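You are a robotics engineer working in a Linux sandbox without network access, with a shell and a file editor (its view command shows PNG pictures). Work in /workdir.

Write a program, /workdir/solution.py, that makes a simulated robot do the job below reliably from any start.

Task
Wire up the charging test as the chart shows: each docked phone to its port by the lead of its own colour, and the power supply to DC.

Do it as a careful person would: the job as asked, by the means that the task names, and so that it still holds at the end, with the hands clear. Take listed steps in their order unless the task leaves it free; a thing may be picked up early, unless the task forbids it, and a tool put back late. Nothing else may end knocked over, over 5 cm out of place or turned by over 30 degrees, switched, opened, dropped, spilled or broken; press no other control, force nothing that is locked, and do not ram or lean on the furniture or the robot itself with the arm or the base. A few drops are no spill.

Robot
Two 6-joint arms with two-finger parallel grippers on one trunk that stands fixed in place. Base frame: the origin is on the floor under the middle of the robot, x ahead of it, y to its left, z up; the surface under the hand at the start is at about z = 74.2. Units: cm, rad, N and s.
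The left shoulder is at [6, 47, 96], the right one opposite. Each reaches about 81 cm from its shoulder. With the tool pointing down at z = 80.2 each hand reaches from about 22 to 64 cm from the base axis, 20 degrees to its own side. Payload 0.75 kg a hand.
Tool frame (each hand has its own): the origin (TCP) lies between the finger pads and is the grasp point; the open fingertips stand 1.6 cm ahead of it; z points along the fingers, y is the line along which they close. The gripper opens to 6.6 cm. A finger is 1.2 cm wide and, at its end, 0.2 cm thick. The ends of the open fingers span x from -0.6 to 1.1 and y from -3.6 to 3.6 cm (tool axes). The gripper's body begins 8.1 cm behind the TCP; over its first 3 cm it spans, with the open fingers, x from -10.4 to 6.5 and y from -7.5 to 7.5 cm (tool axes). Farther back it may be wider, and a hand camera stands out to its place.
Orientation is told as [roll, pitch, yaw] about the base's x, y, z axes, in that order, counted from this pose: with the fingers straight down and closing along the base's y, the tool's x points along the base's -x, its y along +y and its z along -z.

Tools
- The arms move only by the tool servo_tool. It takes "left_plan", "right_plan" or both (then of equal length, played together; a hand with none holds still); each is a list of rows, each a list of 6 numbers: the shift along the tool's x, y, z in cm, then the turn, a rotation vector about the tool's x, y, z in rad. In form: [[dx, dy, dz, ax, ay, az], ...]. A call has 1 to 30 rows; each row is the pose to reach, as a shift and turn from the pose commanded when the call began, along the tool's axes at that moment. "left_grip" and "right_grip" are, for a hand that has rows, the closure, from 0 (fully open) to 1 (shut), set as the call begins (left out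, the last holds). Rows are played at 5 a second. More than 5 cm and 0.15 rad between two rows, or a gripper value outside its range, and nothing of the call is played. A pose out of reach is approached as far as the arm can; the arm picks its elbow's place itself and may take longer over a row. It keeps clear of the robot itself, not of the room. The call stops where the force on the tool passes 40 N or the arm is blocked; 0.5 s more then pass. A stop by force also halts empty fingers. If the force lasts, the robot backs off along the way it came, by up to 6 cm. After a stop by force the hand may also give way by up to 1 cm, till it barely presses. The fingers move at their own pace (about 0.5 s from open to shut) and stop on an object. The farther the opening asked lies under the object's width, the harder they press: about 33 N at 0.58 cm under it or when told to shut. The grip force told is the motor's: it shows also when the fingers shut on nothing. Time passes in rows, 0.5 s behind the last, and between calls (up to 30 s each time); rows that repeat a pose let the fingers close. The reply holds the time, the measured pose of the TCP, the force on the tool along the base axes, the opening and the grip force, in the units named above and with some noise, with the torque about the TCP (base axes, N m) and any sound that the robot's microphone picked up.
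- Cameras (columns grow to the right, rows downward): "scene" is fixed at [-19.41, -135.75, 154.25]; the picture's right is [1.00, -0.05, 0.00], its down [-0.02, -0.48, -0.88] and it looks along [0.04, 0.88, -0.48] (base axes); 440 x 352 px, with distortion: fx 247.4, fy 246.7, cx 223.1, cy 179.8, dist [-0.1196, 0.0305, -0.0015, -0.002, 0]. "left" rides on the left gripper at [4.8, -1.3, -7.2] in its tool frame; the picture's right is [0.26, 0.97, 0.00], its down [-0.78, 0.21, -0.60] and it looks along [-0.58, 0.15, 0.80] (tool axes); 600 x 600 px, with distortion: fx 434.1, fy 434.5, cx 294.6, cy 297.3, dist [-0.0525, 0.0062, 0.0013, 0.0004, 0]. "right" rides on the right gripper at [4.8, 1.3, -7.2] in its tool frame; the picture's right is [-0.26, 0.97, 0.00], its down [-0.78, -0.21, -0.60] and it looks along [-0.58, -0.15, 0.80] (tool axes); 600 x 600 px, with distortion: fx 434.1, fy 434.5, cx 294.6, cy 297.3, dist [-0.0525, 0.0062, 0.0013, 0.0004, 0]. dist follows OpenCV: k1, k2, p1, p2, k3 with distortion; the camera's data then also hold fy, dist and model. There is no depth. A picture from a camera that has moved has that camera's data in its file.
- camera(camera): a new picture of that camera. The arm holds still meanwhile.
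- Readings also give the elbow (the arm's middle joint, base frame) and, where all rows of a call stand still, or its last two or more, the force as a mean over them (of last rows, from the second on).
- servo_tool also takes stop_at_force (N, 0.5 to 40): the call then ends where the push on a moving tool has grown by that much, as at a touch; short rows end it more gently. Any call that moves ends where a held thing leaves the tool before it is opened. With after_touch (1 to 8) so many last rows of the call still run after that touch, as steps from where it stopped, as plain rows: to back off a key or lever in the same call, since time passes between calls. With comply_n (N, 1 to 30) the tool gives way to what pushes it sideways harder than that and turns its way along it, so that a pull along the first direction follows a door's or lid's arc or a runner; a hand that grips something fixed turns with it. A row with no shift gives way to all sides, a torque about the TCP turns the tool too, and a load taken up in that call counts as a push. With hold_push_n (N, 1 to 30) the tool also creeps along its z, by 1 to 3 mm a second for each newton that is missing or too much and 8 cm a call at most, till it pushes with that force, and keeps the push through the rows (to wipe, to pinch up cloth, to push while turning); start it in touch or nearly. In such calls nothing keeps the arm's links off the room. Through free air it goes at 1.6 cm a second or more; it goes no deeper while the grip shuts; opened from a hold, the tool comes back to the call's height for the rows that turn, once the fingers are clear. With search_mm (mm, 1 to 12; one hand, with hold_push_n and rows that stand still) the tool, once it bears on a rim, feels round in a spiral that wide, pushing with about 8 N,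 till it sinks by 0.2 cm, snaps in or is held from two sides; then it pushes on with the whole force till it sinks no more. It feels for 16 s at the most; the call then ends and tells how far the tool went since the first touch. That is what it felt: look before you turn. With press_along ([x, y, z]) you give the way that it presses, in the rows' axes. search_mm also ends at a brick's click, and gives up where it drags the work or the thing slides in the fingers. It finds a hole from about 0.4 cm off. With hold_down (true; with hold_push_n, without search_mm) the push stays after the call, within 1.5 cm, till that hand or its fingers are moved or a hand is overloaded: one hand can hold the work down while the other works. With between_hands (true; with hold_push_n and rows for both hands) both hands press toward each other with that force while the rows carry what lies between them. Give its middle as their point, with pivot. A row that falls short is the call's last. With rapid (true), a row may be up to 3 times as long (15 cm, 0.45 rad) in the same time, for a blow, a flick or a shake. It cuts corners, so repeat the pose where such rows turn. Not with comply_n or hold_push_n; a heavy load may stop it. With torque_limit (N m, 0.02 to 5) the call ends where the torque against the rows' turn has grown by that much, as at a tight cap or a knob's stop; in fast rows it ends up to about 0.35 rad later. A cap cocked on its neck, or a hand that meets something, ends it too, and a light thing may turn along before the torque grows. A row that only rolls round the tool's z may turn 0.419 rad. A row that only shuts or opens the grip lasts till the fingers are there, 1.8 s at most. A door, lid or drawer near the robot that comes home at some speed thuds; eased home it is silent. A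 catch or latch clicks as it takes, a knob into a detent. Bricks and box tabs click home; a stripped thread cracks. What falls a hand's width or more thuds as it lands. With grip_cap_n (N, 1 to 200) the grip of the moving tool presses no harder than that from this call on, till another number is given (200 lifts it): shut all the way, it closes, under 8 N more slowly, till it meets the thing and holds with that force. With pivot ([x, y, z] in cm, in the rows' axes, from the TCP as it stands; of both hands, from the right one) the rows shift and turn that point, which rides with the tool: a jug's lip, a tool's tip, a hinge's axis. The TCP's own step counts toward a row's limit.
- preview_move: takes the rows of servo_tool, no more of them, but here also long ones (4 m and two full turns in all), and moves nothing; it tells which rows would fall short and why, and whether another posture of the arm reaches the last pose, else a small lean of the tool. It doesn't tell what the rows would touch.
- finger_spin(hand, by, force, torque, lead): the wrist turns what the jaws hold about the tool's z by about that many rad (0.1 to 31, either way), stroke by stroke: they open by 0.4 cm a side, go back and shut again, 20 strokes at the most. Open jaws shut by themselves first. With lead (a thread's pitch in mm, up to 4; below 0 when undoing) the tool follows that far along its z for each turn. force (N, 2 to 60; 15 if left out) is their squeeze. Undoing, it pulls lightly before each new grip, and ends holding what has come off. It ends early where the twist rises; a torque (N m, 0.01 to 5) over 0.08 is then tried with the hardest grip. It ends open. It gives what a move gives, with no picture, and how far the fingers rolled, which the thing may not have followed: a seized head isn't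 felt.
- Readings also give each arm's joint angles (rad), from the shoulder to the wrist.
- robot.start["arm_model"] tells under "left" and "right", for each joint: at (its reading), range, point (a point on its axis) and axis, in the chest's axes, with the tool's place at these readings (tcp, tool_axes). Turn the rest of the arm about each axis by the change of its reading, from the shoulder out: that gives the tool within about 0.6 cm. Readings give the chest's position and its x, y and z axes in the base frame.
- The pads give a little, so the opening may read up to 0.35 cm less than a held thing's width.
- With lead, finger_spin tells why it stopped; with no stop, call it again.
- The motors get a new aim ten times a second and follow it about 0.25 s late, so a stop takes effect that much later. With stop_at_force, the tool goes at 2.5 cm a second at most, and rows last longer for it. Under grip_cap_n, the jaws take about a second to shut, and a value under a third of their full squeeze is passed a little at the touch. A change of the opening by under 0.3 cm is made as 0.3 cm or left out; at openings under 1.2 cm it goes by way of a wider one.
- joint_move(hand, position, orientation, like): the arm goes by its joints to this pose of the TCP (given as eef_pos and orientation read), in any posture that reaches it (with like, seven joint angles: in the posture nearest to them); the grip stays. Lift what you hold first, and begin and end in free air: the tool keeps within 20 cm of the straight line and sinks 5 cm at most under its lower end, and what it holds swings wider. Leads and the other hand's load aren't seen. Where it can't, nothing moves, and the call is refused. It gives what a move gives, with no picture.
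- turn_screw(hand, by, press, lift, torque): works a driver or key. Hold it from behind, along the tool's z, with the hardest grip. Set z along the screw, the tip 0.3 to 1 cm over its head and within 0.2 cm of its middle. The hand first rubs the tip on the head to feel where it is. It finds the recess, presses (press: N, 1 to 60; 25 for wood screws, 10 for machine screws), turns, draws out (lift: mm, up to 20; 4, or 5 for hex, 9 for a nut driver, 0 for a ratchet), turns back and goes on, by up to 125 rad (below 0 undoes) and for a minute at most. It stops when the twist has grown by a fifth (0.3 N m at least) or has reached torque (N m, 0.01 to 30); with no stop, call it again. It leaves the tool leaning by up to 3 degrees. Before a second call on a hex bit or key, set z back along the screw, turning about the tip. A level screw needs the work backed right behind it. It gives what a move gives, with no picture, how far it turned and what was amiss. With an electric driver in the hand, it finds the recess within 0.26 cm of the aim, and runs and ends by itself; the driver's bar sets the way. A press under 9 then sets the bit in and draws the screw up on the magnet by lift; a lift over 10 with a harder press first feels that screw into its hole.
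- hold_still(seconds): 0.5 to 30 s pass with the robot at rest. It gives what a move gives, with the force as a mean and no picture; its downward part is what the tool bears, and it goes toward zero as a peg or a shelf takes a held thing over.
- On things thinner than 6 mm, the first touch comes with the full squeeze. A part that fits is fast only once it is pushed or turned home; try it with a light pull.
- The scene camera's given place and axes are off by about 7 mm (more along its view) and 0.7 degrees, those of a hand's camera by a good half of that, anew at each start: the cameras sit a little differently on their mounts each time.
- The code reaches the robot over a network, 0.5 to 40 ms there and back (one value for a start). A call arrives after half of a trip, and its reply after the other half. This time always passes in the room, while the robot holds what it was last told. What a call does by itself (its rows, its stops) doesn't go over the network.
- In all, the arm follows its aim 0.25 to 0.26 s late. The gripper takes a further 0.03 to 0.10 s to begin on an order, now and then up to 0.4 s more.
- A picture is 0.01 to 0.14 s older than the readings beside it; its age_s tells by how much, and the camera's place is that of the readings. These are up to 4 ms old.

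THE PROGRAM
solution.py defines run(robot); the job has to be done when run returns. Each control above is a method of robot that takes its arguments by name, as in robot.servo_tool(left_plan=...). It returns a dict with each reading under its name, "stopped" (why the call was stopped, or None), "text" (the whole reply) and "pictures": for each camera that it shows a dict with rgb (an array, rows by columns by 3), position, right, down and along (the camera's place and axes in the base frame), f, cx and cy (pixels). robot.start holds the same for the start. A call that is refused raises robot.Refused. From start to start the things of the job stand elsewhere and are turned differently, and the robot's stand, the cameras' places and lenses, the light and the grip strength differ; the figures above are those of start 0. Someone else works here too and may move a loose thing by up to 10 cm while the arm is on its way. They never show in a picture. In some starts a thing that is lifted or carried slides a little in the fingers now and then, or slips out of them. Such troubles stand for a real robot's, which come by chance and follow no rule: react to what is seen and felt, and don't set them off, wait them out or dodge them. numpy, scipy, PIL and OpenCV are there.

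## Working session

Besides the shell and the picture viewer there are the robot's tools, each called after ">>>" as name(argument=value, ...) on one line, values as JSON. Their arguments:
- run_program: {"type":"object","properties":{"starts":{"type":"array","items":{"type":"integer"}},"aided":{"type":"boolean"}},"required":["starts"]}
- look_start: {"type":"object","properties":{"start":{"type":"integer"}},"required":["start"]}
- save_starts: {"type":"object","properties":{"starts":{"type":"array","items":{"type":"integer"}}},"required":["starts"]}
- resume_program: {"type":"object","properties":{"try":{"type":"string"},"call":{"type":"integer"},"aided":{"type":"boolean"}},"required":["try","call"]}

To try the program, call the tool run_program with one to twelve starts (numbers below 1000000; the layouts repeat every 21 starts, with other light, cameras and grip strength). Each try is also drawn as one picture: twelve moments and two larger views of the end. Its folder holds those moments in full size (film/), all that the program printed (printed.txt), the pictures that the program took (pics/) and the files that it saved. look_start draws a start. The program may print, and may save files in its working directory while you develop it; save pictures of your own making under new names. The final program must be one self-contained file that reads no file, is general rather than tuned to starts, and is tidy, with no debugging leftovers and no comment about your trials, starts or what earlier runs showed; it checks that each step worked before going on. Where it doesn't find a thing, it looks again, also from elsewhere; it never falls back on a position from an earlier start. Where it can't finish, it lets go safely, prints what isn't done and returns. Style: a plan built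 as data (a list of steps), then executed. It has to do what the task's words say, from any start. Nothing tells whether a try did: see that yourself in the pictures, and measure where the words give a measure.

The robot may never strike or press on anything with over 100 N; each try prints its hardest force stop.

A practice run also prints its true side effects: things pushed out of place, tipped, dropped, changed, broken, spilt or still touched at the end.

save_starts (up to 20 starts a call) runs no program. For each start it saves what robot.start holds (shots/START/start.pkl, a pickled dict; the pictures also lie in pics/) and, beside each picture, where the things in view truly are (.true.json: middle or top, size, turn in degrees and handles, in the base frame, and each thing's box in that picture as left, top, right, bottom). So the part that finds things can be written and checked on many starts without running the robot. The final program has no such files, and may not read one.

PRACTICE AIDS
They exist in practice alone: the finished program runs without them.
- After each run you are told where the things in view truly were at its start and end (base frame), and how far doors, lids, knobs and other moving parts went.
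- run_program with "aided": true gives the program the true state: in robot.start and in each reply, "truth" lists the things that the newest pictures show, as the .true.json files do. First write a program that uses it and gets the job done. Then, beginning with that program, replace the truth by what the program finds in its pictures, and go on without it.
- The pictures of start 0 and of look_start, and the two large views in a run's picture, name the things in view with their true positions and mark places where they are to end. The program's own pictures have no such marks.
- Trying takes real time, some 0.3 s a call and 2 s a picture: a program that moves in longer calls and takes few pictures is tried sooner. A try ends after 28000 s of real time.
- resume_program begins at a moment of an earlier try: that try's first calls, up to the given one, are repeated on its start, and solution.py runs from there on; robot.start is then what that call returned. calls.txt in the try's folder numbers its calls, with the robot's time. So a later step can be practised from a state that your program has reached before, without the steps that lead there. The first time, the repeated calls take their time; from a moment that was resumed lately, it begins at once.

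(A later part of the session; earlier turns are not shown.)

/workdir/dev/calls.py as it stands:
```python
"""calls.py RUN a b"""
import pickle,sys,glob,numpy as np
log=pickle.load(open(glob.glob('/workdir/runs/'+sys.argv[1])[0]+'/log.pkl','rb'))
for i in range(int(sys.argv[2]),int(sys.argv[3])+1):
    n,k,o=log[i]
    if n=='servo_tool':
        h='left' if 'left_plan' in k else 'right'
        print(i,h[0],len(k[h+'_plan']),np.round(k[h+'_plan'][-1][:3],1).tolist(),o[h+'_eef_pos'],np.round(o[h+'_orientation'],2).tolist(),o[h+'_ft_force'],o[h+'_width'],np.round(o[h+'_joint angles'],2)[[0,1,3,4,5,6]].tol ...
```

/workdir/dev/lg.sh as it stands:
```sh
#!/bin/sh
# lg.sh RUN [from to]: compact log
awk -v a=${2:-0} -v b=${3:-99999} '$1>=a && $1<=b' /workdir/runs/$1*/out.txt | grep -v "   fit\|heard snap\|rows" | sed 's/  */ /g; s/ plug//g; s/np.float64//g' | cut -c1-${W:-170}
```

>>> run_program(starts=[77,63,79,78,70,74,75,67,69,65,71,68])

```text
start 77: the program ran to its end; ended at 1264 s after 1047 calls; force stops 9, the hardest at 45 N; side effects: none; picture: runs/037_start77/film.png
truly, at the start (base frame, cm): red lead middle [35.2, 14.9, 74.5]; red slim plug middle [48.3, 18.9, 74.6], turned -92.0 degrees; red wide plug middle [43.9, 9.1, 74.6], turned -90.0 degrees; green lead middle [35.2, 42.3, 74.4]; green slim plug middle [46.2, 46.9, 74.6], turned -89.0 degrees; green wide plug middle [46.4, 37.9, 74.6], turned -89.0 degrees; yellow lead middle [34.5, 30.3, 74.4]; yellow slim plug middle [45.6, 34.4, 74.6], turned -92.0 degrees; yellow wide plug middle [45.4, 25.4, 74.6], turned -92.0 degrees; blue lead middle [33.2, 4.3, 74.4]; blue slim plug middle [42.3, 12.0, 74.6], turned -75.0 degrees; blue wide plug middle [45.1, 3.5, 74.6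], turned -72.0 degrees; black lead middle [33.2, -20.1, 74.4]; black round plug middle [41.1, -11.1, 74.7], turned -63.0 degrees; black round plug middle [45.2, -19.2, 74.7], turned -63.0 degrees; docked phone middle [57.7, 38.0, 77.6], turned -86.0 degrees
truly, at the end (base frame, cm): red wide plug middle [51.0, 17.5, 77.4], turned -85.0 degrees; green lead middle [44.0, 15.8, 76.8]; green wide plug middle [51.4, 10.6, 77.4], turned -87.0 degrees; yellow lead middle [42.2, 11.6, 76.1]; yellow slim plug middle [52.1, -0.4, 77.6], turned -86.0 degrees; blue lead middle [46.9, 5.5, 76.5]; blue slim plug middle [52.6, -9.3, 77.6], turned -90.0 degrees; blue wide plug middle [51.2, 14.0, 77.4], turned -86.0 degrees; black lead middle [43.5, -6.7, 75.7]; black round plug middle [51.5, 7.1, 77.3], turned -86.0 degrees; freshly glued phone middle [51.0, -48.1, 76.1], turned -86.0 degrees; short parts rest middle [39.0, 62.9, 74.8], turned -86.0 degrees; end stop middle [51.2, -58.6, 75.0], turned -86.0 degrees; lilac back glass middle [61.0, -47.5, 75.7], turned -86.0 degrees; ribbed wooden rest middle [61.0, -47.5, 74.9], turned -86.0 degrees; end stop middle [59.6, -58.1, 75.0], turned -86.0 degrees
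196 blue slim plug into the blue phone: it does not go in
354 blue slim plug into the blue phone: it does not go in
587 blue slim plug into the blue phone: it does not go in

start 63: the program ran to its end; ended at 726 s after 524 calls; force stops 0; side effects: none; picture: runs/037_start63/film.png
truly, at the start (base frame, cm): red lead middle [38.0, -4.5, 74.4]; red wide plug middle [47.2, -12.2, 74.6], turned -108.0 degrees; green lead middle [35.2, 26.4, 74.4]; green slim plug middle [46.9, 28.8, 74.6], turned -100.0 degrees; green wide plug middle [45.4, 20.0, 74.6], turned -100.0 degrees; yellow lead middle [31.2, 4.6, 74.3]; yellow slim plug middle [43.2, 5.4, 74.6], turned -109.0 degrees; yellow wide plug middle [40.0, -3.4, 74.7], turned -107.0 degrees; blue lead middle [28.0, -13.7, 74.3]; blue slim plug middle [38.3, -7.6, 74.6], turned -83.0 degrees; blue wide plug middle [39.5, -16.7, 74.6], turned -82.0 degrees; black lead middle [35.1, -27.1, 74.4]; black round plug middle [46.5, -30.9, 74.7], turned -131.0 degrees; black round plug middle [40.7, -37.7, 74.7], turned -131.0 degrees; docked phone middle [58.7, -21.9, 77.6], turned -97.0 degrees; docked phone middle [62.3, 6.9, 77.6], turned -97.0 degrees
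truly, at the end (base frame, cm): red lead middle [44.0, 7.2, 75.6]; red slim plug middle [55.4, 16.9, 77.6], turned -97.0 degrees; red wide plug middle [52.9, -3.0, 77.4], turned -97.0 degrees; green lead middle [42.8, 0.7, 76.0]; green slim plug middle [54.3, 7.9, 77.6], turned -98.0 degrees; green wide plug middle [52.1, -10.0, 77.4], turned -98.0 degrees; yellow lead middle [42.7, -7.0, 75.8]; yellow wide plug middle [53.4, 0.4, 77.4], turned 83.0 degrees; blue lead middle [44.7, -15.6, 76.9]; blue wide plug middle [52.5, -6.5, 77.4], turned -95.0 degrees; black lead middle [41.1, -25.4, 75.7]; black round plug middle [48.4, -39.7, 77.4], turned -97.0 degrees; short parts rest middle [49.6, 43.7, 74.8], turned -97.0 degrees; phone battery middle [52.8, 40.7, 75.7], turned -97.0 degrees; freshly glued phone middle [40.8, -67.5, 76.1], turned -97.0 degrees; docked phone middle [57.5, -30.8, 77.6], turned -97.0 degrees

start 79: the program ran to its end; ended at 962 s after 719 calls; force stops 0; side effects: none; picture: runs/037_start79/film.png
truly, at the start (base frame, cm): red lead middle [34.6, -12.9, 74.4]; red slim plug middle [42.7, -4.3, 74.6], turned -66.0 degrees; red wide plug middle [46.6, -12.4, 74.6], turned -65.0 degrees; green lead middle [25.9, 25.1, 74.3]; green slim plug middle [37.7, 24.5, 74.6], turned -115.0 degrees; green wide plug middle [34.0, 16.3, 74.6], turned -115.0 degrees; yellow lead middle [32.6, 21.5, 74.8]; yellow slim plug middle [44.2, 24.4, 74.6], turned -99.0 degrees; yellow wide plug middle [42.9, 15.5, 74.6], turned -99.0 degrees; blue lead middle [35.7, -14.4, 74.5]; blue slim plug middle [45.8, -8.0, 74.6], turned -79.0 degrees; blue wide plug middle [47.4, -16.8, 74.6], turned -79.0 degrees; black lead middle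 [26.7, -22.2, 74.2]; black round plug middle [36.8, -15.3, 74.8], turned -75.0 degrees; black round plug middle [38.2, -24.2, 74.7], turned -78.0 degrees; docked phone middle [57.2, 16.5, 77.6], turned -87.0 degrees
truly, at the end (base frame, cm): red lead middle [38.8, 15.1, 75.9]; red slim plug middle [48.6, 25.0, 77.6], turned -86.0 degrees; red wide plug middle [49.7, 5.2, 77.4], turned -91.0 degrees; green lead middle [48.1, -0.5, 77.5]; green slim plug middle [47.5, 10.5, 75.5], turned -72.0 degrees; yellow lead middle [42.4, 0.3, 77.2]; yellow wide plug middle [49.5, 8.6, 77.4], turned 92.0 degrees; blue lead middle [44.2, -10.5, 76.6]; blue wide plug middle [50.0, 1.5, 77.4], turned -85.0 degrees; black lead middle [42.2, -18.6, 75.6]; black round plug middle [51.9, -31.9, 77.4], turned -87.0 degrees; short parts rest middle [38.1, 50.5, 74.8], turned -87.0 degrees; freshly glued phone middle [49.4, -60.6, 76.1], turned -87.0 degrees; docked phone middle [56.7, 25.5, 77.6], turned -87.0 degrees; stripped phone frame middle [42.3, 73.3, 76.6], turned -87.0 degrees; docked phone middle [59.3, -21.4, 77.6], turned -87.0 degrees
120 green slim plug into the green phone: the fingers did not close on it
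243 green wide plug into port 4: the fingers did not close on it
498 green slim plug into the green phone: no hand can get at it
555 green slim plug into the green phone: no hand can get at it
571 green slim plug into the green phone: no hand can get at it
673 green slim plug into the green phone: no hand can get at it
689 green slim plug into the green phone: no hand can get at it
705 green slim plug into the green phone: no hand can get at it
719 Not done: green slim plug into the green phone

start 78: the program ran to its end; ended at 1780 s after 1385 calls; force stops 0; side effects: none; picture: runs/037_start78/film.png
truly, at the start (base frame, cm): red lead middle [33.9, 7.2, 74.6]; red slim plug middle [45.7, 7.9, 74.6], turned -110.0 degrees; red wide plug middle [42.9, -0.6, 74.6], turned -109.0 degrees; green lead middle [29.0, 34.8, 74.4]; green slim plug middle [40.9, 34.9, 74.6], turned -111.0 degrees; green wide plug middle [37.7, 26.5, 74.6], turned -111.0 degrees; yellow lead middle [34.9, 15.5, 74.4]; yellow slim plug middle [43.9, 23.3, 74.6], turned -71.0 degrees; yellow wide plug middle [46.9, 14.8, 74.6], turned -71.0 degrees; blue lead middle [37.2, -16.0, 74.5]; blue slim plug middle [46.2, -8.7, 74.6], turned -67.0 degrees; blue wide plug middle [49.7, -17.0, 74.6], turned -67.0 degrees; black lead middle [30.5, -16.4, 74.1]; black round plug middle [42.5, -15.6, 74.7], turned -108.0 degrees; black round plug middle [39.6, -24.2, 74.7], turned -108.0 degrees; docked phone middle [57.9, 19.5, 77.6], turned -79.0 degrees
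truly, at the end (base frame, cm): red lead middle [40.6, 14.3, 75.8]; red wide plug middle [52.1, 7.2, 77.4], turned -79.0 degrees; green lead middle [41.3, 6.3, 75.9]; green slim plug middle [49.9, 17.9, 77.6], turned -74.0 degrees; green wide plug middle [53.3, 0.4, 77.4], turned -84.0 degrees; yellow lead middle [45.6, -1.6, 76.8]; yellow slim plug middle [55.4, -10.4, 77.6], turned -80.0 degrees; yellow wide plug middle [51.2, 10.6, 77.4], turned 101.0 degrees; blue lead middle [49.7, -10.3, 76.9]; blue wide plug middle [52.6, 3.7, 77.4], turned -75.0 degrees; black lead middle [45.1, -11.3, 77.8]; black round plug middle [53.9, -3.1, 77.4], turned -78.0 degrees; black round plug middle [42.1, -20.4, 75.0], turned 35.0 degrees; short parts rest middle [34.5, 50.7, 74.8], turned -79.0 degrees; docked phone middle [56.2, 28.4, 77.6], turned -79.0 degrees; stripped phone frame middle [35.7, 73.9, 76.6], turned -79.0 degrees
481 yellow slim plug into the yellow phone: the fingers did not close on it
741 black round plug into the supply: it does not go in
814 black round plug into the supply: it has slid too far in the fingers
989 black round plug into the supply: it does not go in
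1157 black round plug into the supply: it does not go in
1191 black round plug into the supply: it is not where it was seen
1199 black round plug into the supply: it is not where it was seen
1205 black round plug into the supply: it is not where it was seen
1227 black round plug into the supply: it is not where it was seen
1233 black round plug into the supply: it is not where it was seen
1239 black round plug into the supply: it is not where it was seen
1250 black round plug into the supply: the fingers did not close on it
1300 black round plug into the supply: it is not where it was seen
1308 black round plug into the supply: it is not where it was seen
1316 black round plug into the supply: it is not where it was seen
1328 black round plug into the supply: the fingers did not close on it
1369 black round plug into the supply: it is nowhere to be seen
1385 Not done: black round plug into the supply

start 70: the program ran to its end; ended at 1534 s after 1193 calls; force stops 0; side effects: none; picture: runs/037_start70/film.png
truly, at the start (base frame, cm): red lead middle [28.5, 8.8, 74.5]; red slim plug middle [37.0, 18.0, 74.6], turned -63.0 degrees; red wide plug middle [40.4, 8.4, 74.6], turned -70.0 degrees; green lead middle [24.5, 29.1, 74.4]; green slim plug middle [34.7, 35.2, 74.6], turned -81.0 degrees; green wide plug middle [36.2, 26.4, 74.6], turned -81.0 degrees; yellow lead middle [30.8, 24.7, 74.4]; yellow slim plug middle [40.0, 32.3, 74.6], turned -73.0 degrees; yellow wide plug middle [42.8, 23.7, 74.6], turned -73.0 degrees; blue lead middle [33.3, 10.0, 74.5]; blue slim plug middle [44.8, 12.6, 74.6], turned -100.0 degrees; blue wide plug middle [43.4, 3.6, 74.6], turned -98.0 degrees; black lead middle [33.0, -5.1, 74.4]; black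 round plug middle [45.0, -4.5, 74.7], turned -109.0 degrees; black round plug middle [42.1, -13.0, 74.7], turned -109.0 degrees; docked phone middle [56.1, -4.4, 77.6], turned -90.0 degrees
truly, at the end (base frame, cm): red lead middle [38.0, 23.7, 75.6]; red wide plug middle [48.2, 13.7, 77.4], turned -92.0 degrees; green lead middle [29.4, 10.3, 73.7]; green wide plug middle [48.2, 6.7, 77.4], turned -93.0 degrees; yellow slim plug middle [48.1, -4.3, 77.6], turned -91.0 degrees; yellow wide plug middle [48.2, 17.1, 77.4], turned -89.0 degrees; blue lead middle [38.5, -0.8, 76.0]; blue wide plug middle [48.1, 10.1, 77.4], turned 93.0 degrees; black lead middle [38.8, -10.0, 76.4]; black round plug middle [48.0, 3.1, 77.4], turned -89.0 degrees; freshly glued phone middle [43.8, -51.8, 76.1], turned -90.0 degrees; phone battery middle [42.9, 57.1, 75.7], turned -90.0 degrees; short parts rest middle [39.4, 59.7, 74.8], turned -90.0 degrees; docked phone middle [56.4, 33.6, 77.6], turned -90.0 degrees; end stop middle [43.2, -62.3, 75.0], turned -90.0 degrees; lilac back glass middle [53.8, -51.9, 75.7], turned -90.0 degrees
74 red slim plug into the red phone: it does not lie in the fingers as it should
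99 red slim plug into the red phone: it does not lie in the fingers as it should
419 yellow slim plug into the yellow phone: it has slid too far in the fingers
441 yellow slim plug into the yellow phone: it has slid too far in the fingers
477 yellow slim plug into the yellow phone: it has slid too far in the fingers
513 yellow slim plug into the yellow phone: it has slid too far in the fingers
567 yellow slim plug into the yellow phone: it does not go in
617 yellow slim plug into the yellow phone: it has slid too far in the fingers
692 green slim plug into the green phone: it is nowhere to be seen
763 yellow slim plug into the yellow phone: it does not go in
822 green slim plug into the green phone: it is nowhere to be seen
868 green slim plug into the green phone: it is nowhere to be seen
914 green slim plug into the green phone: it is nowhere to be seen
1060 green slim plug into the green phone: it is nowhere to be seen
1114 green slim plug into the green phone: it is nowhere to be seen
1168 green slim plug into the green phone: it is nowhere to be seen
1193 Not done: green slim plug into the green phone

start 74: the program ran to its end; ended at 1025 s after 769 calls; force stops 0; side effects: none; picture: runs/037_start74/film.png
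truly, at the start (base frame, cm): red lead middle [31.3, 12.2, 74.4]; red slim plug middle [43.1, 11.7, 74.6], turned -114.0 degrees; red wide plug middle [39.5, 3.5, 74.6], turned -114.0 degrees; yellow lead middle [32.4, 27.6, 74.4]; yellow slim plug middle [44.2, 26.4, 74.6], turned -118.0 degrees; blue lead middle [28.9, -0.9, 74.4]; blue slim plug middle [40.7, -1.1, 74.6], turned -113.0 degrees; blue wide plug middle [37.3, -9.4, 74.6], turned -113.0 degrees; black lead middle [26.3, -20.8, 74.4]; black round plug middle [36.7, -14.8, 74.7], turned -82.0 degrees; black round plug middle [37.9, -23.8, 74.7], turned -82.0 degrees; docked phone middle [59.9, 29.7, 77.6], turned -95.0 degrees; docked phone middle [59.2, 20.7, 77.6], turned -95.0 degrees; speaker cover middle [40.2, 53.0, 75.6], turned -95.0 degrees; phone battery middle [48.3, 54.1, 75.7], turned -95.0 degrees; docked phone middle [56.8, -8.2, 77.6], turned -95.0 degrees
truly, at the end (base frame, cm): red lead middle [42.5, 17.2, 76.4]; red wide plug middle [50.3, 10.4, 77.4], turned -95.0 degrees; green lead middle [40.8, 9.6, 76.0]; green wide plug middle [49.7, 3.3, 77.4], turned -91.0 degrees; yellow lead middle [38.5, 4.4, 78.3]; yellow slim plug middle [48.8, -7.4, 77.6], turned -98.0 degrees; blue lead middle [42.2, -4.8, 76.3]; blue wide plug middle [50.0, 6.9, 77.4], turned -93.0 degrees; black lead middle [39.4, -12.2, 75.9]; black round plug middle [49.5, -0.1, 77.4], turned -94.0 degrees; freshly glued phone middle [40.9, -54.5, 76.1], turned -95.0 degrees; phone battery middle [48.3, 54.1, 75.7], turned -95.0 degrees; short parts rest middle [45.0, 57.0, 74.8], turned -95.0 degrees; lilac back glass middle [50.9, -55.4, 75.7], turned -95.0 degrees; end stop middle [39.5, -65.0, 75.0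], turned -95.0 degrees; ribbed wooden rest middle [50.9, -55.4, 74.9], turned -95.0 degrees
346 yellow wide plug into port 1: it is nowhere to be seen
432 yellow wide plug into port 1: it is nowhere to be seen
478 yellow wide plug into port 1: it is nowhere to be seen
524 yellow wide plug into port 1: it is nowhere to be seen
659 yellow wide plug into port 1: it is nowhere to be seen
707 yellow wide plug into port 1: it is nowhere to be seen
755 yellow wide plug into port 1: it is nowhere to be seen
769 Not done: yellow wide plug into port 1

start 75: the program ran to its end; ended at 908 s after 696 calls; force stops 0; side effects: none; picture: runs/037_start75/film.png
truly, at the start (base frame, cm): red lead middle [38.9, -15.5, 74.4]; red slim plug middle [49.5, -10.0, 74.6], turned -84.0 degrees; red wide plug middle [50.4, -18.9, 74.6], turned -84.0 degrees; green lead middle [30.7, 6.5, 73.5]; green slim plug middle [39.9, 13.9, 74.6], turned -73.0 degrees; green wide plug middle [42.5, 5.3, 74.6], turned -73.0 degrees; yellow lead middle [38.0, 7.2, 74.4]; yellow slim plug middle [50.5, 5.6, 74.6], turned -127.0 degrees; yellow wide plug middle [45.2, -1.7, 74.6], turned -127.0 degrees; blue lead middle [35.9, -27.3, 74.4]; blue slim plug middle [46.8, -22.7, 74.6], turned -88.0 degrees; blue wide plug middle [47.1, -31.6, 74.6], turned -101.0 degrees; black lead middle [34.0, -39.7, 74.4]; black round plug middle [45.6, -36.3, 74.7], turned -103.0 degrees; black round plug middle [44.3, -45.3, 74.7], turned -96.0 degrees; docked phone middle [61.1, -30.1, 77.6], turned -99.0 degrees
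truly, at the end (base frame, cm): red lead middle [48.2, -1.9, 75.8]; red slim plug middle [59.4, 8.7, 77.6], turned -99.0 degrees; green lead middle [46.2, -7.8, 75.4]; green slim plug middle [57.9, -0.2, 77.5], turned -100.0 degrees; blue lead middle [47.1, -25.6, 76.2]; blue slim plug middle [51.6, -37.6, 77.6], turned -101.0 degrees; black lead middle [43.5, -32.7, 75.7]; black round plug middle [50.1, -47.6, 77.4], turned -98.0 degrees; short parts rest middle [54.8, 35.8, 74.8], turned -99.0 degrees; docked phone middle [59.6, -38.9, 77.6], turned -100.0 degrees; docked phone middle [61.2, -30.1, 77.6], turned -100.0 degrees; freshly glued phone middle [41.4, -75.0, 76.1], turned -99.0 degrees; stripped phone frame middle [63.9, 57.1, 76.6], turned -99.0 degrees
460 green slim plug into the green phone: it does not lie in the fingers as it should
542 green slim plug into the green phone: it does not lie in the fingers as it should

start 67: the program ran to its end; ended at 603 s after 495 calls; force stops 0; side effects: none; picture: runs/037_start67/film.png
truly, at the start (base frame, cm): red lead middle [31.8, 11.9, 74.5]; red slim plug middle [43.7, 10.2, 74.6], turned -121.0 degrees; red wide plug middle [39.1, 2.5, 74.6], turned -121.0 degrees; green lead middle [39.0, 36.6, 74.4]; green slim plug middle [50.4, 40.1, 74.6], turned -95.0 degrees; green wide plug middle [49.7, 31.1, 74.6], turned -95.0 degrees; yellow lead middle [32.2, 19.0, 74.5]; yellow slim plug middle [42.1, 25.9, 74.6], turned -79.0 degrees; yellow wide plug middle [43.9, 17.1, 74.7], turned -78.0 degrees; blue lead middle [30.4, -3.3, 74.4]; blue slim plug middle [42.2, -3.2, 74.6], turned -112.0 degrees; blue wide plug middle [39.0, -11.6, 74.6], turned -112.0 degrees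; black lead middle [26.1, -19.9, 74.4]; black round plug middle [37.9, -17.8, 74.7], turned -102.0 degrees; black round plug middle [36.0, -26.6, 74.7], turned -102.0 degrees; docked phone middle [53.8, -11.7, 77.6], turned -104.0 degrees
truly, at the end (base frame, cm): red lead middle [43.4, 21.3, 76.4]; red wide plug middle [50.3, 7.8, 77.4], turned -105.0 degrees; green lead middle [42.9, 9.3, 76.7]; green slim plug middle [52.9, 18.3, 77.6], turned -102.0 degrees; green wide plug middle [48.7, 0.9, 77.4], turned -105.0 degrees; yellow lead middle [42.5, 3.7, 76.4]; yellow slim plug middle [46.0, -9.7, 77.6], turned 73.0 degrees; yellow wide plug middle [51.2, 11.1, 77.4], turned 76.0 degrees; blue lead middle [39.9, -5.7, 76.0]; blue wide plug middle [49.4, 4.2, 77.4], turned -99.0 degrees; black lead middle [35.9, -13.1, 75.8]; black round plug middle [47.8, -2.5, 77.4], turned -102.0 degrees; black round plug middle [41.4, -28.2, 77.4], turned -103.0 degrees; freshly glued phone middle [30.7, -54.9, 76.1], turned -104.0 degrees; lilac back glass middle [40.4, -57.3, 75.7], turned -104.0 degrees; ribbed wooden rest middle [40.4, -57.3, 74.9], turned -104.0 degrees

start 69: the program ran to its end; ended at 578 s after 446 calls; force stops 0; side effects: none; picture: runs/037_start69/film.png
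truly, at the start (base frame, cm): red lead middle [38.5, -18.8, 74.4]; red slim plug middle [50.0, -15.6, 74.6], turned -95.0 degrees; red wide plug middle [49.0, -24.5, 74.6], turned -97.0 degrees; green lead middle [29.5, 17.1, 73.8]; green slim plug middle [41.2, 15.7, 74.6], turned -119.0 degrees; green wide plug middle [37.0, 7.8, 74.6], turned -119.0 degrees; yellow lead middle [37.6, 0.3, 74.4]; yellow slim plug middle [48.1, 5.8, 74.6], turned -84.0 degrees; yellow wide plug middle [49.1, -3.2, 74.6], turned -84.0 degrees; blue lead middle [28.7, -14.1, 74.1]; blue slim plug middle [40.6, -12.5, 74.6], turned -105.0 degrees; blue wide plug middle [38.1, -21.4, 74.7], turned -105.0 degrees; black lead middle [29.9, -43.4, 74.4]; black round plug middle [39.2, -35.8, 74.7], turned -73.0 degrees; black round plug middle [41.9, -44.4, 74.7], turned -73.0 degrees; docked phone middle [60.6, -26.2, 77.6], turned -95.0 degrees
truly, at the end (base frame, cm): red lead middle [45.1, 2.1, 75.6]; red slim plug middle [56.1, 12.4, 77.6], turned -95.0 degrees; green lead middle [44.0, -4.4, 75.8]; green slim plug middle [55.2, 3.5, 77.6], turned -94.0 degrees; yellow lead middle [47.4, -11.8, 76.4]; blue lead middle [44.8, -22.1, 77.1]; blue slim plug middle [51.8, -34.3, 77.6], turned -97.0 degrees; black lead middle [43.4, -29.6, 75.7]; black round plug middle [50.9, -44.4, 77.4], turned -95.0 degrees; short parts rest middle [49.4, 39.1, 74.8], turned -95.0 degrees; docked phone middle [59.8, -35.1, 77.6], turned -95.0 degrees; stripped phone frame middle [57.0, 61.0, 76.6], turned -95.0 degrees; docked phone middle [60.7, -26.2, 77.6], turned -95.0 degrees; freshly glued phone middle [44.3, -72.4, 76.1], turned -95.0 degrees

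start 65: the program ran to its end; ended at 602 s after 459 calls; force stops 0; side effects: none; picture: runs/037_start65/film.png
truly, at the start (base frame, cm): red lead middle [37.0, 9.4, 74.5]; red slim plug middle [48.8, 10.7, 74.6], turned -106.0 degrees; red wide plug middle [46.5, 2.0, 74.6], turned -106.0 degrees; green lead middle [26.2, 27.8, 74.1]; green slim plug middle [31.5, 38.5, 74.6], turned -49.0 degrees; green wide plug middle [37.5, 31.7, 74.6], turned -49.0 degrees; yellow lead middle [32.7, 17.5, 74.5]; yellow slim plug middle [40.5, 26.6, 74.6], turned -63.0 degrees; yellow wide plug middle [44.5, 18.6, 74.7], turned -61.0 degrees; blue lead middle [34.2, 1.3, 74.5]; blue slim plug middle [45.2, 5.9, 74.6], turned -89.0 degrees; blue wide plug middle [45.4, -3.0, 74.6], turned -90.0 degrees; black lead middle [39.2, -19.3, 74.4]; black round plug middle [50.6, -15.4, 74.7], turned -93.0 degrees; black round plug middle [50.1, -24.4, 74.7], turned -93.0 degrees; docked phone middle [64.0, -3.9, 77.6], turned -82.0 degrees
truly, at the end (base frame, cm): red lead middle [44.6, 18.6, 76.8]; red wide plug middle [53.4, 12.7, 77.4], turned -78.0 degrees; green lead middle [47.4, 10.6, 77.2]; green slim plug middle [51.8, 23.5, 77.6], turned -80.0 degrees; green wide plug middle [54.5, 5.9, 77.5], turned -83.0 degrees; yellow lead middle [45.8, 3.6, 76.1]; yellow slim plug middle [56.1, -5.0, 77.6], turned 98.0 degrees; yellow wide plug middle [52.9, 16.2, 77.4], turned -82.0 degrees; blue lead middle [49.5, -2.5, 76.4]; blue wide plug middle [54.0, 9.2, 77.4], turned -79.0 degrees; black lead middle [47.9, -11.8, 76.1]; black round plug middle [55.0, 2.3, 77.4], turned -80.0 degrees; docked phone middle [58.4, 33.7, 77.6], turned -82.0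 degrees; freshly glued phone middle [59.1, -52.6, 76.1], turned -82.0 degrees; docked phone middle [59.8, 24.8, 77.6], turned -81.0 degrees; end stop middle [60.1, -63.1, 75.0], turned -82.0 degrees

start 71: the program ran to its end; ended at 596 s after 467 calls; force stops 0; side effects: none; picture: runs/037_start71/film.png
truly, at the start (base frame, cm): red lead middle [32.9, -4.1, 74.4]; red slim plug middle [44.5, -1.3, 74.6], turned -98.0 degrees; red wide plug middle [43.3, -10.2, 74.6], turned -98.0 degrees; green lead middle [30.0, 24.1, 74.4]; green slim plug middle [41.6, 27.0, 74.6], turned -98.0 degrees; green wide plug middle [40.4, 18.1, 74.6], turned -98.0 degrees; yellow lead middle [26.7, 2.0, 74.4]; yellow slim plug middle [38.6, 1.7, 74.6], turned -114.0 degrees; yellow wide plug middle [35.1, -6.6, 74.6], turned -113.0 degrees; blue lead middle [30.7, -21.5, 74.4]; blue slim plug middle [40.8, -15.3, 74.6], turned -80.0 degrees; blue wide plug middle [42.4, -24.1, 74.6], turned -80.0 degrees; black lead middle [25.4, -27.2, 74.4]; black round plug middle [36.3, -22.1, 74.7], turned -87.0 degrees; black round plug middle [36.8, -31.1, 74.7], turned -87.0 degrees; docked phone middle [59.0, 6.8, 77.6], turned -93.0 degrees
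truly, at the end (base frame, cm): red lead middle [40.7, 6.5, 75.7]; red slim plug middle [51.3, 16.1, 77.6], turned -92.0 degrees; green lead middle [40.1, -0.9, 75.8]; green slim plug middle [51.0, 7.2, 77.6], turned -93.0 degrees; yellow lead middle [40.7, -12.3, 76.2]; blue lead middle [43.0, -19.9, 76.4]; blue slim plug middle [49.3, -30.8, 77.6], turned -94.0 degrees; black lead middle [40.2, -26.9, 76.7]; black round plug middle [48.8, -40.8, 77.4], turned -92.0 degrees; short parts rest middle [43.5, 42.5, 74.8], turned -93.0 degrees; docked phone middle [57.3, -31.2, 77.6], turned -93.0 degrees; stripped phone frame middle [50.0, 64.8, 76.6], turned -93.0 degrees; freshly glued phone middle [43.5, -69.1, 76.1], turned -93.0 degrees; docked phone middle [57.7, -22.2, 77.6], turned -93.0 degrees; lilac back glass middle [53.5, -69.5, 75.7], turned -93.0 degrees; ribbed wooden rest middle [53.5, -69.5, 74.9], turned -93.0 degrees

start 68: the program ran to its end; ended at 592 s after 462 calls; force stops 0; side effects: none; picture: runs/037_start68/film.png
truly, at the start (base frame, cm): red lead middle [34.2, -0.1, 74.5]; red slim plug middle [44.4, 5.9, 74.6], turned -80.0 degrees; red wide plug middle [45.9, -2.9, 74.6], turned -81.0 degrees; green lead middle [45.2, 27.9, 74.4]; green slim plug middle [56.6, 24.3, 74.6], turned -129.0 degrees; green wide plug middle [50.9, 17.4, 74.6], turned -130.0 degrees; yellow lead middle [36.6, 6.4, 74.4]; yellow slim plug middle [47.9, 10.2, 74.6], turned -93.0 degrees; yellow wide plug middle [47.4, 1.2, 74.6], turned -94.0 degrees; blue lead middle [32.9, -22.1, 74.4]; blue slim plug middle [44.5, -19.6, 74.6], turned -100.0 degrees; blue wide plug middle [43.0, -28.4, 74.6], turned -100.0 degrees;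 black lead middle [26.0, -19.4, 74.4]; black round plug middle [37.1, -23.7, 74.7], turned -133.0 degrees; black round plug middle [31.0, -30.3, 74.7], turned -133.0 degrees; docked phone middle [61.2, 4.1, 77.6], turned -99.0 degrees
truly, at the end (base frame, cm): red lead middle [42.9, 5.9, 75.6]; red slim plug middle [54.7, 14.3, 77.6], turned -98.0 degrees; green lead middle [41.5, -0.7, 75.8]; green slim plug middle [53.2, 5.5, 77.6], turned -100.0 degrees; yellow lead middle [41.1, -9.5, 76.4]; blue lead middle [41.8, -19.5, 76.1]; blue slim plug middle [47.0, -32.0, 77.6], turned -101.0 degrees; black lead middle [38.6, -27.3, 76.2]; black round plug middle [45.4, -42.0, 77.4], turned -98.0 degrees; short parts rest middle [50.0, 41.4, 74.8], turned -99.0 degrees; phone battery middle [53.0, 38.3, 75.7], turned -99.0 degrees; docked phone middle [55.0, -33.4, 77.6], turned -99.0 degrees; freshly glued phone middle [36.7, -69.4, 76.1], turned -99.0 degrees; docked phone middle [56.5, -24.5, 77.6], turned -99.0 degrees; lilac back glass middle [46.6, -71.0, 75.7], turned -99.0 degrees; ribbed wooden rest middle [46.6, -71.0, 74.9], turned -99.0 degrees
```

```bash
cd /workdir/dev; W=260 sh lg.sh 037_start77 0 260 | grep -v "seen" | head -60
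```

```text
 18 PLAN ['c:blue slim into the blue phone', 'c:red slim into the red phone', 'c:red wide into port 2', 'c:blue wide into port 3', 'c:yellow slim into the yellow phone', 'c:yellow wide into port 1', 'c:green slim into the green phone', 'c:green wide into port 
 18 == STEP blue slim into the blue phone
 23 pick left tilt 30 spot [0.6 0. ] gap 0.7 drag 0.0 [-10.19 -1.54 0.4 1.11 0.4 11.75]
 32 gripped 1.18 [-0.05 0.04 -0.01 -0.2 -0.3 -0.22]
 32 lower [-14.12 -19.84 1.9 ] [ -0. -30. -54.8] 1.18
 39 pick right tilt 30 spot [0.6 0. ] gap 0.7 drag 0.0 [-13.84 -19.82 0.39 -0.35 0.57 -61.62]
 48 gripped 1.18 [-0.09 -0.08 -0.64 -0.3 0.36 0.23]
 65 approach True [0.07 0.07 0. ] slack 8.3
 76 STOP stopped in row 2 (right hand): the force on the tool passed its limit at 40 N (the readings are from
 77 push False 4:0.15,0.02,-0.01 8:0.19,0.04,0.01 12:0.23,0.07,-0.02 15:0.23,0.08,-0.02 17:0.23,0.10,-0.02 19:0.26,0.10,-0.04 21:0.27,0.12,-0.05 23+1:0.27,0.11,-0.05 25+2:0.25,0.10,-0.07 27+4:0.26,0.10,-0.07 30+6:0.22,0.00,-0.01 30+6:0.20,0.02,-0.01
 93 approach True [-0.01 -0.06 -0.03] slack 8.5
 105 push False 4:0.16,-0.05,-0.04 8:0.23,-0.03,-0.02 12:0.24,-0.01,-0.03 15:0.24,0.01,-0.04 17:0.26,0.02,-0.04 19:0.27,0.04,-0.07 21:0.27,0.04,-0.07 23:0.27,0.04,-0.07 25+1:0.27,0.05,-0.07 27+3:0.27,0.05,-0.08 30+5:0.28,0.07,-0.08 30+5:0.24,-0.03,-0.04
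 121 approach True [-0.04 0.04 -0.03] slack 8.3
 132 STOP stopped in row 3 (right hand): the force on the tool passed its limit at 42 N (the readings are from
 133 push False 4:0.12,-0.05,0.02 8:0.25,-0.06,-0.05 12:0.26,-0.03,-0.06 15:0.28,-0.02,-0.08 17:0.28,-0.01,-0.08 19:0.31,-0.02,-0.09 21:0.31,-0.02,-0.09 23:0.31,0.01,-0.10 25+2:0.32,0.01,-0.09 27+3:0.32,0.01,-0.09 30+6:0.27,-0.07,-0.06 30+6:0.27,-0.06,-0.05
 148 approach True [-0.02 -0.03 -0.06] slack 8.4
 160 push False 4:0.23,-0.00,-0.04 8:0.26,0.02,-0.05 12:0.26,0.03,-0.07 15:0.27,0.05,-0.04 17:0.27,0.05,-0.03 19:0.28,0.07,-0.03 21:0.28,0.07,-0.03 23:0.28,0.08,-0.04 25+2:0.29,0.08,-0.04 27+3:0.29,0.09,-0.06 30+6:0.31,0.09,-0.10 30+6:0.27,-0.01,-0.03
 177 approach True [ 0.03 0.03 -0.02] slack 8.2
 188 STOP stopped in row 2 (right hand): the force on the tool passed its limit at 40 N (the readings are from
 189 push False 4:0.20,0.06,0.08 8:0.23,0.06,-0.06 12:0.25,0.08,-0.06 15:0.26,0.09,-0.07 17:0.27,0.10,-0.08 19:0.28,0.11,-0.08 21:0.28,0.12,-0.08 23+1:0.29,0.12,-0.09 25+2:0.29,0.13,-0.09 27+3:0.29,0.14,-0.10 30+6:0.25,0.05,-0.04 30+6:0.23,0.06,-0.03
 192 ABANDON 1.18
 192 lower [-14.65 -18.32 1.9 ] [ 0. -30. -61.63] 1.18
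 196 !! blue slim into the blue phone: it does not go in
 198 pick right tilt 22 spot [0.6 0. ] gap 0.7 drag 0.0 [-14.1 -18. 0.37 -0.12 0.64 -68.64]
 206 gripped 1.18 [-0.03 -0.17 -0.57 -1.83 4.2 0.05]
 221 approach True [-0.01 -0.05 -0.06] slack 7.4
 232 STOP stopped in row 3 (right hand): the force on the tool passed its limit at 40 N (the readings are from
 233 push False 4:0.19,-0.09,0.02 8:0.37,-0.02,-0.06 12:0.54,-0.02,0.01 15:0.58,0.00,-0.06 17:0.57,0.02,-0.06 19:0.60,0.02,-0.07 21:0.59,0.04,-0.07 23+1:0.60,0.05,-0.08 25+2:0.61,0.04,-0.08 27+3:0.60,0.09,-0.10 30+6:0.58,-0.03,-0.07 30+6:0.55,-0.06,-0.06
 249 approach True [-0.03 0.05 -0.06] slack 7.3
```

```bash
cd /workdir/dev && W=200 sh lg.sh 037_start77 | grep -E "gripped|pick|STEP|push True|!!" | cut -c1-170 | head -80; python3 calls.py 037_start77 40 50; python3 show.py 037_start77 4 450 41 43 50 56
```

```text
 18 == STEP blue slim into the blue phone
 23 pick left tilt 30 spot [0.6 0. ] gap 0.7 drag 0.0 [-10.19 -1.54 0.4 1.11 0.4 11.75]
 32 gripped 1.18 [-0.05 0.04 -0.01 -0.2 -0.3 -0.22]
 39 pick right tilt 30 spot [0.6 0. ] gap 0.7 drag 0.0 [-13.84 -19.82 0.39 -0.35 0.57 -61.62]
 48 gripped 1.18 [-0.09 -0.08 -0.64 -0.3 0.36 0.23]
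 196 !! blue slim into the blue phone: it does not go in
 198 pick right tilt 22 spot [0.6 0. ] gap 0.7 drag 0.0 [-14.1 -18. 0.37 -0.12 0.64 -68.64]
 206 gripped 1.18 [-0.03 -0.17 -0.57 -1.83 4.2 0.05]
 354 !! blue slim into the blue phone: it does not go in
 359 pick left tilt 10 spot [-2.29 -0.02] gap 0.45 drag 6.7 [-14.12 -16.9 0.4 -0.29 0.98 -68.28]
 374 gripped 0.13 [ 0.03 0.42 -0.05 -0.34 0.95 0.65]
 383 pick right tilt 10 spot [-2.29 -0.05] gap 0.45 drag 6.7 [-13.29 -7.38 0.39 -0.51 1.17 -34.78]
 398 gripped 0.03 [-0.1 -0.27 -0.71 -1.56 1.1 0.29]
 407 pick left tilt 30 spot [0.6 0. ] gap 0.7 drag 0.0 [-15.82 -1.34 0.41 -0.28 1.45 -0.56]
 416 gripped 1.18 [-0.15 -0.3 0.02 -0. 4.76 0.14]
 423 pick right tilt 22 spot [0.6 0. ] gap 0.7 drag 0.0 [-16.5 -16.53 0.37 -0.12 1.07 -61.33]
 435 gripped 1.18 [-0.02 -0.1 -0.47 -2.51 6.2 0.03]
 587 !! blue slim into the blue phone: it does not go in
 589 pick right tilt 17 spot [0.6 0. ] gap 0.7 drag 0.0 [-16.56 -15.27 0.42 -0.3 0.06 -69.6 ]
 599 gripped 1.18 [ 0.2 -0.19 -0.37 -2.09 -0.21 -0.45]
 619 push True 4:0.14,-0.03,-0.13 8:0.33,0.02,-0.11 12:0.59,0.04,-0.07 15:0.71,0.08,-0.07 15:0.70,0.03,-0.09
 623 == STEP red slim into the red phone
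 626 pick left tilt 22 spot [0.6 0. ] gap 0.7 drag 0.0 [-4.92 4.31 0.38 -0.15 0.7 35.6 ]
 636 gripped 1.18 [-0.15 0.11 -0.09 0.31 -0.73 0.17]
 654 push True 4:0.15,0.04,-0.02 8:0.24,0.02,-0.03 12:0.37,0.01,-0.04 15:0.66,0.02,-0.01 15:0.67,0.02,-0.03
 658 == STEP red wide into port 2
 660 pick left tilt 30 spot [0.6 0. ] gap 0.7 drag 0.0 [-6.22 -4.75 0.43 0.18 0.84 25.11]
 670 gripped 1.57 [-0.02 -0.1 -0.08 -0.23 -0.75 -0.15]
 689 push True 4:0.18,0.04,-0.02 8:0.31,0.05,-0.01 12:0.46,0.03,-0.02 15:0.82,0.05,0.01 15:0.83,0.01,-0.02
 693 == STEP blue wide into port 3
 695 pick left tilt 30 spot [0.6 0. ] gap 0.7 drag 0.0 [ -9.13 -9.12 0.48 -0.52 -0.17 -77. ]
 705 gripped 1.57 [-0.09 0. -0.05 -0.26 -0.71 -0.04]
 724 push True 4:0.20,-0.04,0.01 8:0.37,-0.01,0.01 12:0.54,-0.01,-0.00 15:0.89,0.01,-0.01 15:0.87,-0.05,0.01
 728 == STEP yellow slim into the yellow phone
 732 pick left tilt 0 spot [-4.79 0.07] gap 0.45 drag 9.2 [-5.55 20.64 0.49 -3.18 -0.22 -5.53]
 750 gripped 0.22 [-0.06 0.32 -0.2 -2.87 -0.07 0.7 ]
 758 pick left tilt 3 spot [0.6 0. ] gap 0.7 drag 0.0 [-13.58 26.65 0.47 2.74 -0.09 6.79]
 766 gripped 1.18 [ 0.12 -0.14 -0.03 0.11 1.69 0.3 ]
 772 pick left tilt 36 spot [0.6 0. ] gap 0.7 drag 0.0 [ -8.66 -7.99 0.46 -0.66 -0.02 -65.55]
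 781 gripped 1.18 [ 0.08 -0.17 -0.06 -1.66 -0.14 -0.12]
 800 push True 4:0.09,0.03,0.01 8:0.27,-0.01,-0.03 12:0.39,0.01,-0.05 15:0.40,0.02,-0.06 17-2:0.77,0.01,0.04 17-2:0.77,-0.09,-0.02
 804 == STEP yellow wide into port 1
 806 pick left tilt 30 spot [0.6 0. ] gap 0.7 drag 0.0 [-5.7 9.01 0.46 0.48 -0.11 18.64]
 816 gripped 1.57 [-0.07 0.09 -0.12 1.08 -0.59 0.16]
 836 push True 4:0.09,-0.07,-0.01 8:0.19,0.01,-0.00 12:0.29,-0.00,-0.02 15:0.39,-0.03,-0.00 15:0.55,0.01,-0.01 15:0.78,-0.01,0.01 15:0.83,-0.04,-0.03
 840 == STEP green slim into the green phone
 842 pick left tilt 12 spot [0.6 0. ] gap 0.7 drag 0.0 [-4.22 33.17 0.44 -2.16 0.57 -2.72]
 851 gripped 1.18 [-0.07 -0.21 0.02 -0.04 2.15 0.08]
 870 push True 4:0.10,-0.06,-0.06 8:0.16,-0.04,-0.08 12:0.39,0.02,-0.03 15:0.63,0.02,-0.08 15:0.64,-0.01,-0.08
 874 == STEP green wide into port 4
 878 pick left tilt 0 spot [-2.34 0.05] gap 0.45 drag 7.1 [-4.81 23.98 0.45 1.02 0.55 12.7 ]
 890 gripped 0.13 [ 0.01 0. -0.02 0.8 0.46 0.02]
 896 pick left tilt 30 spot [0.6 0. ] gap 0.7 drag 0.0 [-8.87 27.72 0.44 0.12 0.49 42.4 ]
 904 gripped 1.57 [-0.03 -0.08 -0.11 1.46 -0.24 -0.32]
 923 push True 4:0.13,-0.05,0.04 8:0.30,-0.00,0.03 12:0.48,-0.02,-0.00 15:0.87,0.04,0.02 15:0.87,-0.02,0.02
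 935 == STEP black round into port DC
 940 pick right tilt 22 spot [0.6 0. ] gap 0.7 drag 0.0 [-12.96 -24.78 0.48 -0.82 0.45 22.62]
 950 gripped 1.09 [ 0.16 -0.22 -0.35 -0.33 1.38 -0. ]
 957 pick left tilt 22 spot [0.6 0. ] gap 0.7 drag 0.0 [-13.62 -8.27 0.59 4.84 0.81 61.04]
 967 gripped 1.09 [ 0.08 -0. 0.04 0.48 2.23 0.07]
 988 push True 4:0.10,-0.01,-0.05 8:0.35,0.01,-0.05 12:0.49,-0.00,-0.09 15:0.57,0.01,-0.11 15:0.59,0.01,-0.11 17:0.76,0.02,-0.09 17:0.87,0.01,-0.06 17:0.86,-0.05,-0.05
 992 == STEP black round into the supply
 995 pick right tilt 30 spot [0.6 0. ] gap 0.7 drag 0.0 [ -9.14 -32.35 0.55 -3.79 1.24 -46.74]
1007 gripped 1.09 [-0.01 -0.11 -0.28 -1.06 2.33 -0.02]
1030 push True 4:0.15,-0.09,0.18 8:0.19,-0.08,0.15 12:0.42,-0.04,0.11 15:0.55,-0.02,0.11 15:0.70,-0.02,0.10 15:0.79,-0.01,0.11 15:0.89,-0.02,0.08 15:1.05,-0.01,0.11 15:1.
40 r 15 [-1.7, 1.1, 7.9] [40.09, -6.97, 79.79] [-0.04, -0.55, -0.99] [-2.3, -4.8, 1.1] 2.69   
42 r 3 [1.1, -0.3, 2.5] [40.08, -7.03, 77.57] [-0.02, -0.54, -1.0] [0.2, 0.9, 1.7] 2.69   
44 r 2 [0.2, -0.4, 0.8] [39.86, -7.7, 76.41] [-0.02, -0.56, -0.99] [-0.2, 0.0, 0.7] 2.69   
45 r 2 [0.5, 0.2, 0.5] [39.94, -7.64, 76.34] [-0.03, -0.56, -1.0] [-8.8, -10.5, 12.6] 2.56   
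46 r 1 [-0.1, -0.0, -0.1] [39.93, -7.64, 76.34] [-0.03, -0.56, -1.0] [-7.8, -10.6, 11.1] 2.59   
47 r 4 [0.0, 0.0, 0.0] [40.02, -7.5, 76.31] [-0.03, -0.56, -1.0] [-3.0, -4.4, 7.1] 1.18   
48 r 5 [-2.6, -0.1, -4.2] [39.83, -7.69, 79.34] [-0.05, -0.56, -0.98] [4.1, 7.4, -3.2] 1.18   
50 r 12 [-5.7, 4.7, 1.7] [46.89, -10.11, 81.03] [-0.05, -0.56, 0.12] [3.3, 4.3, -2.9] 1.18   
[41, 43]
```

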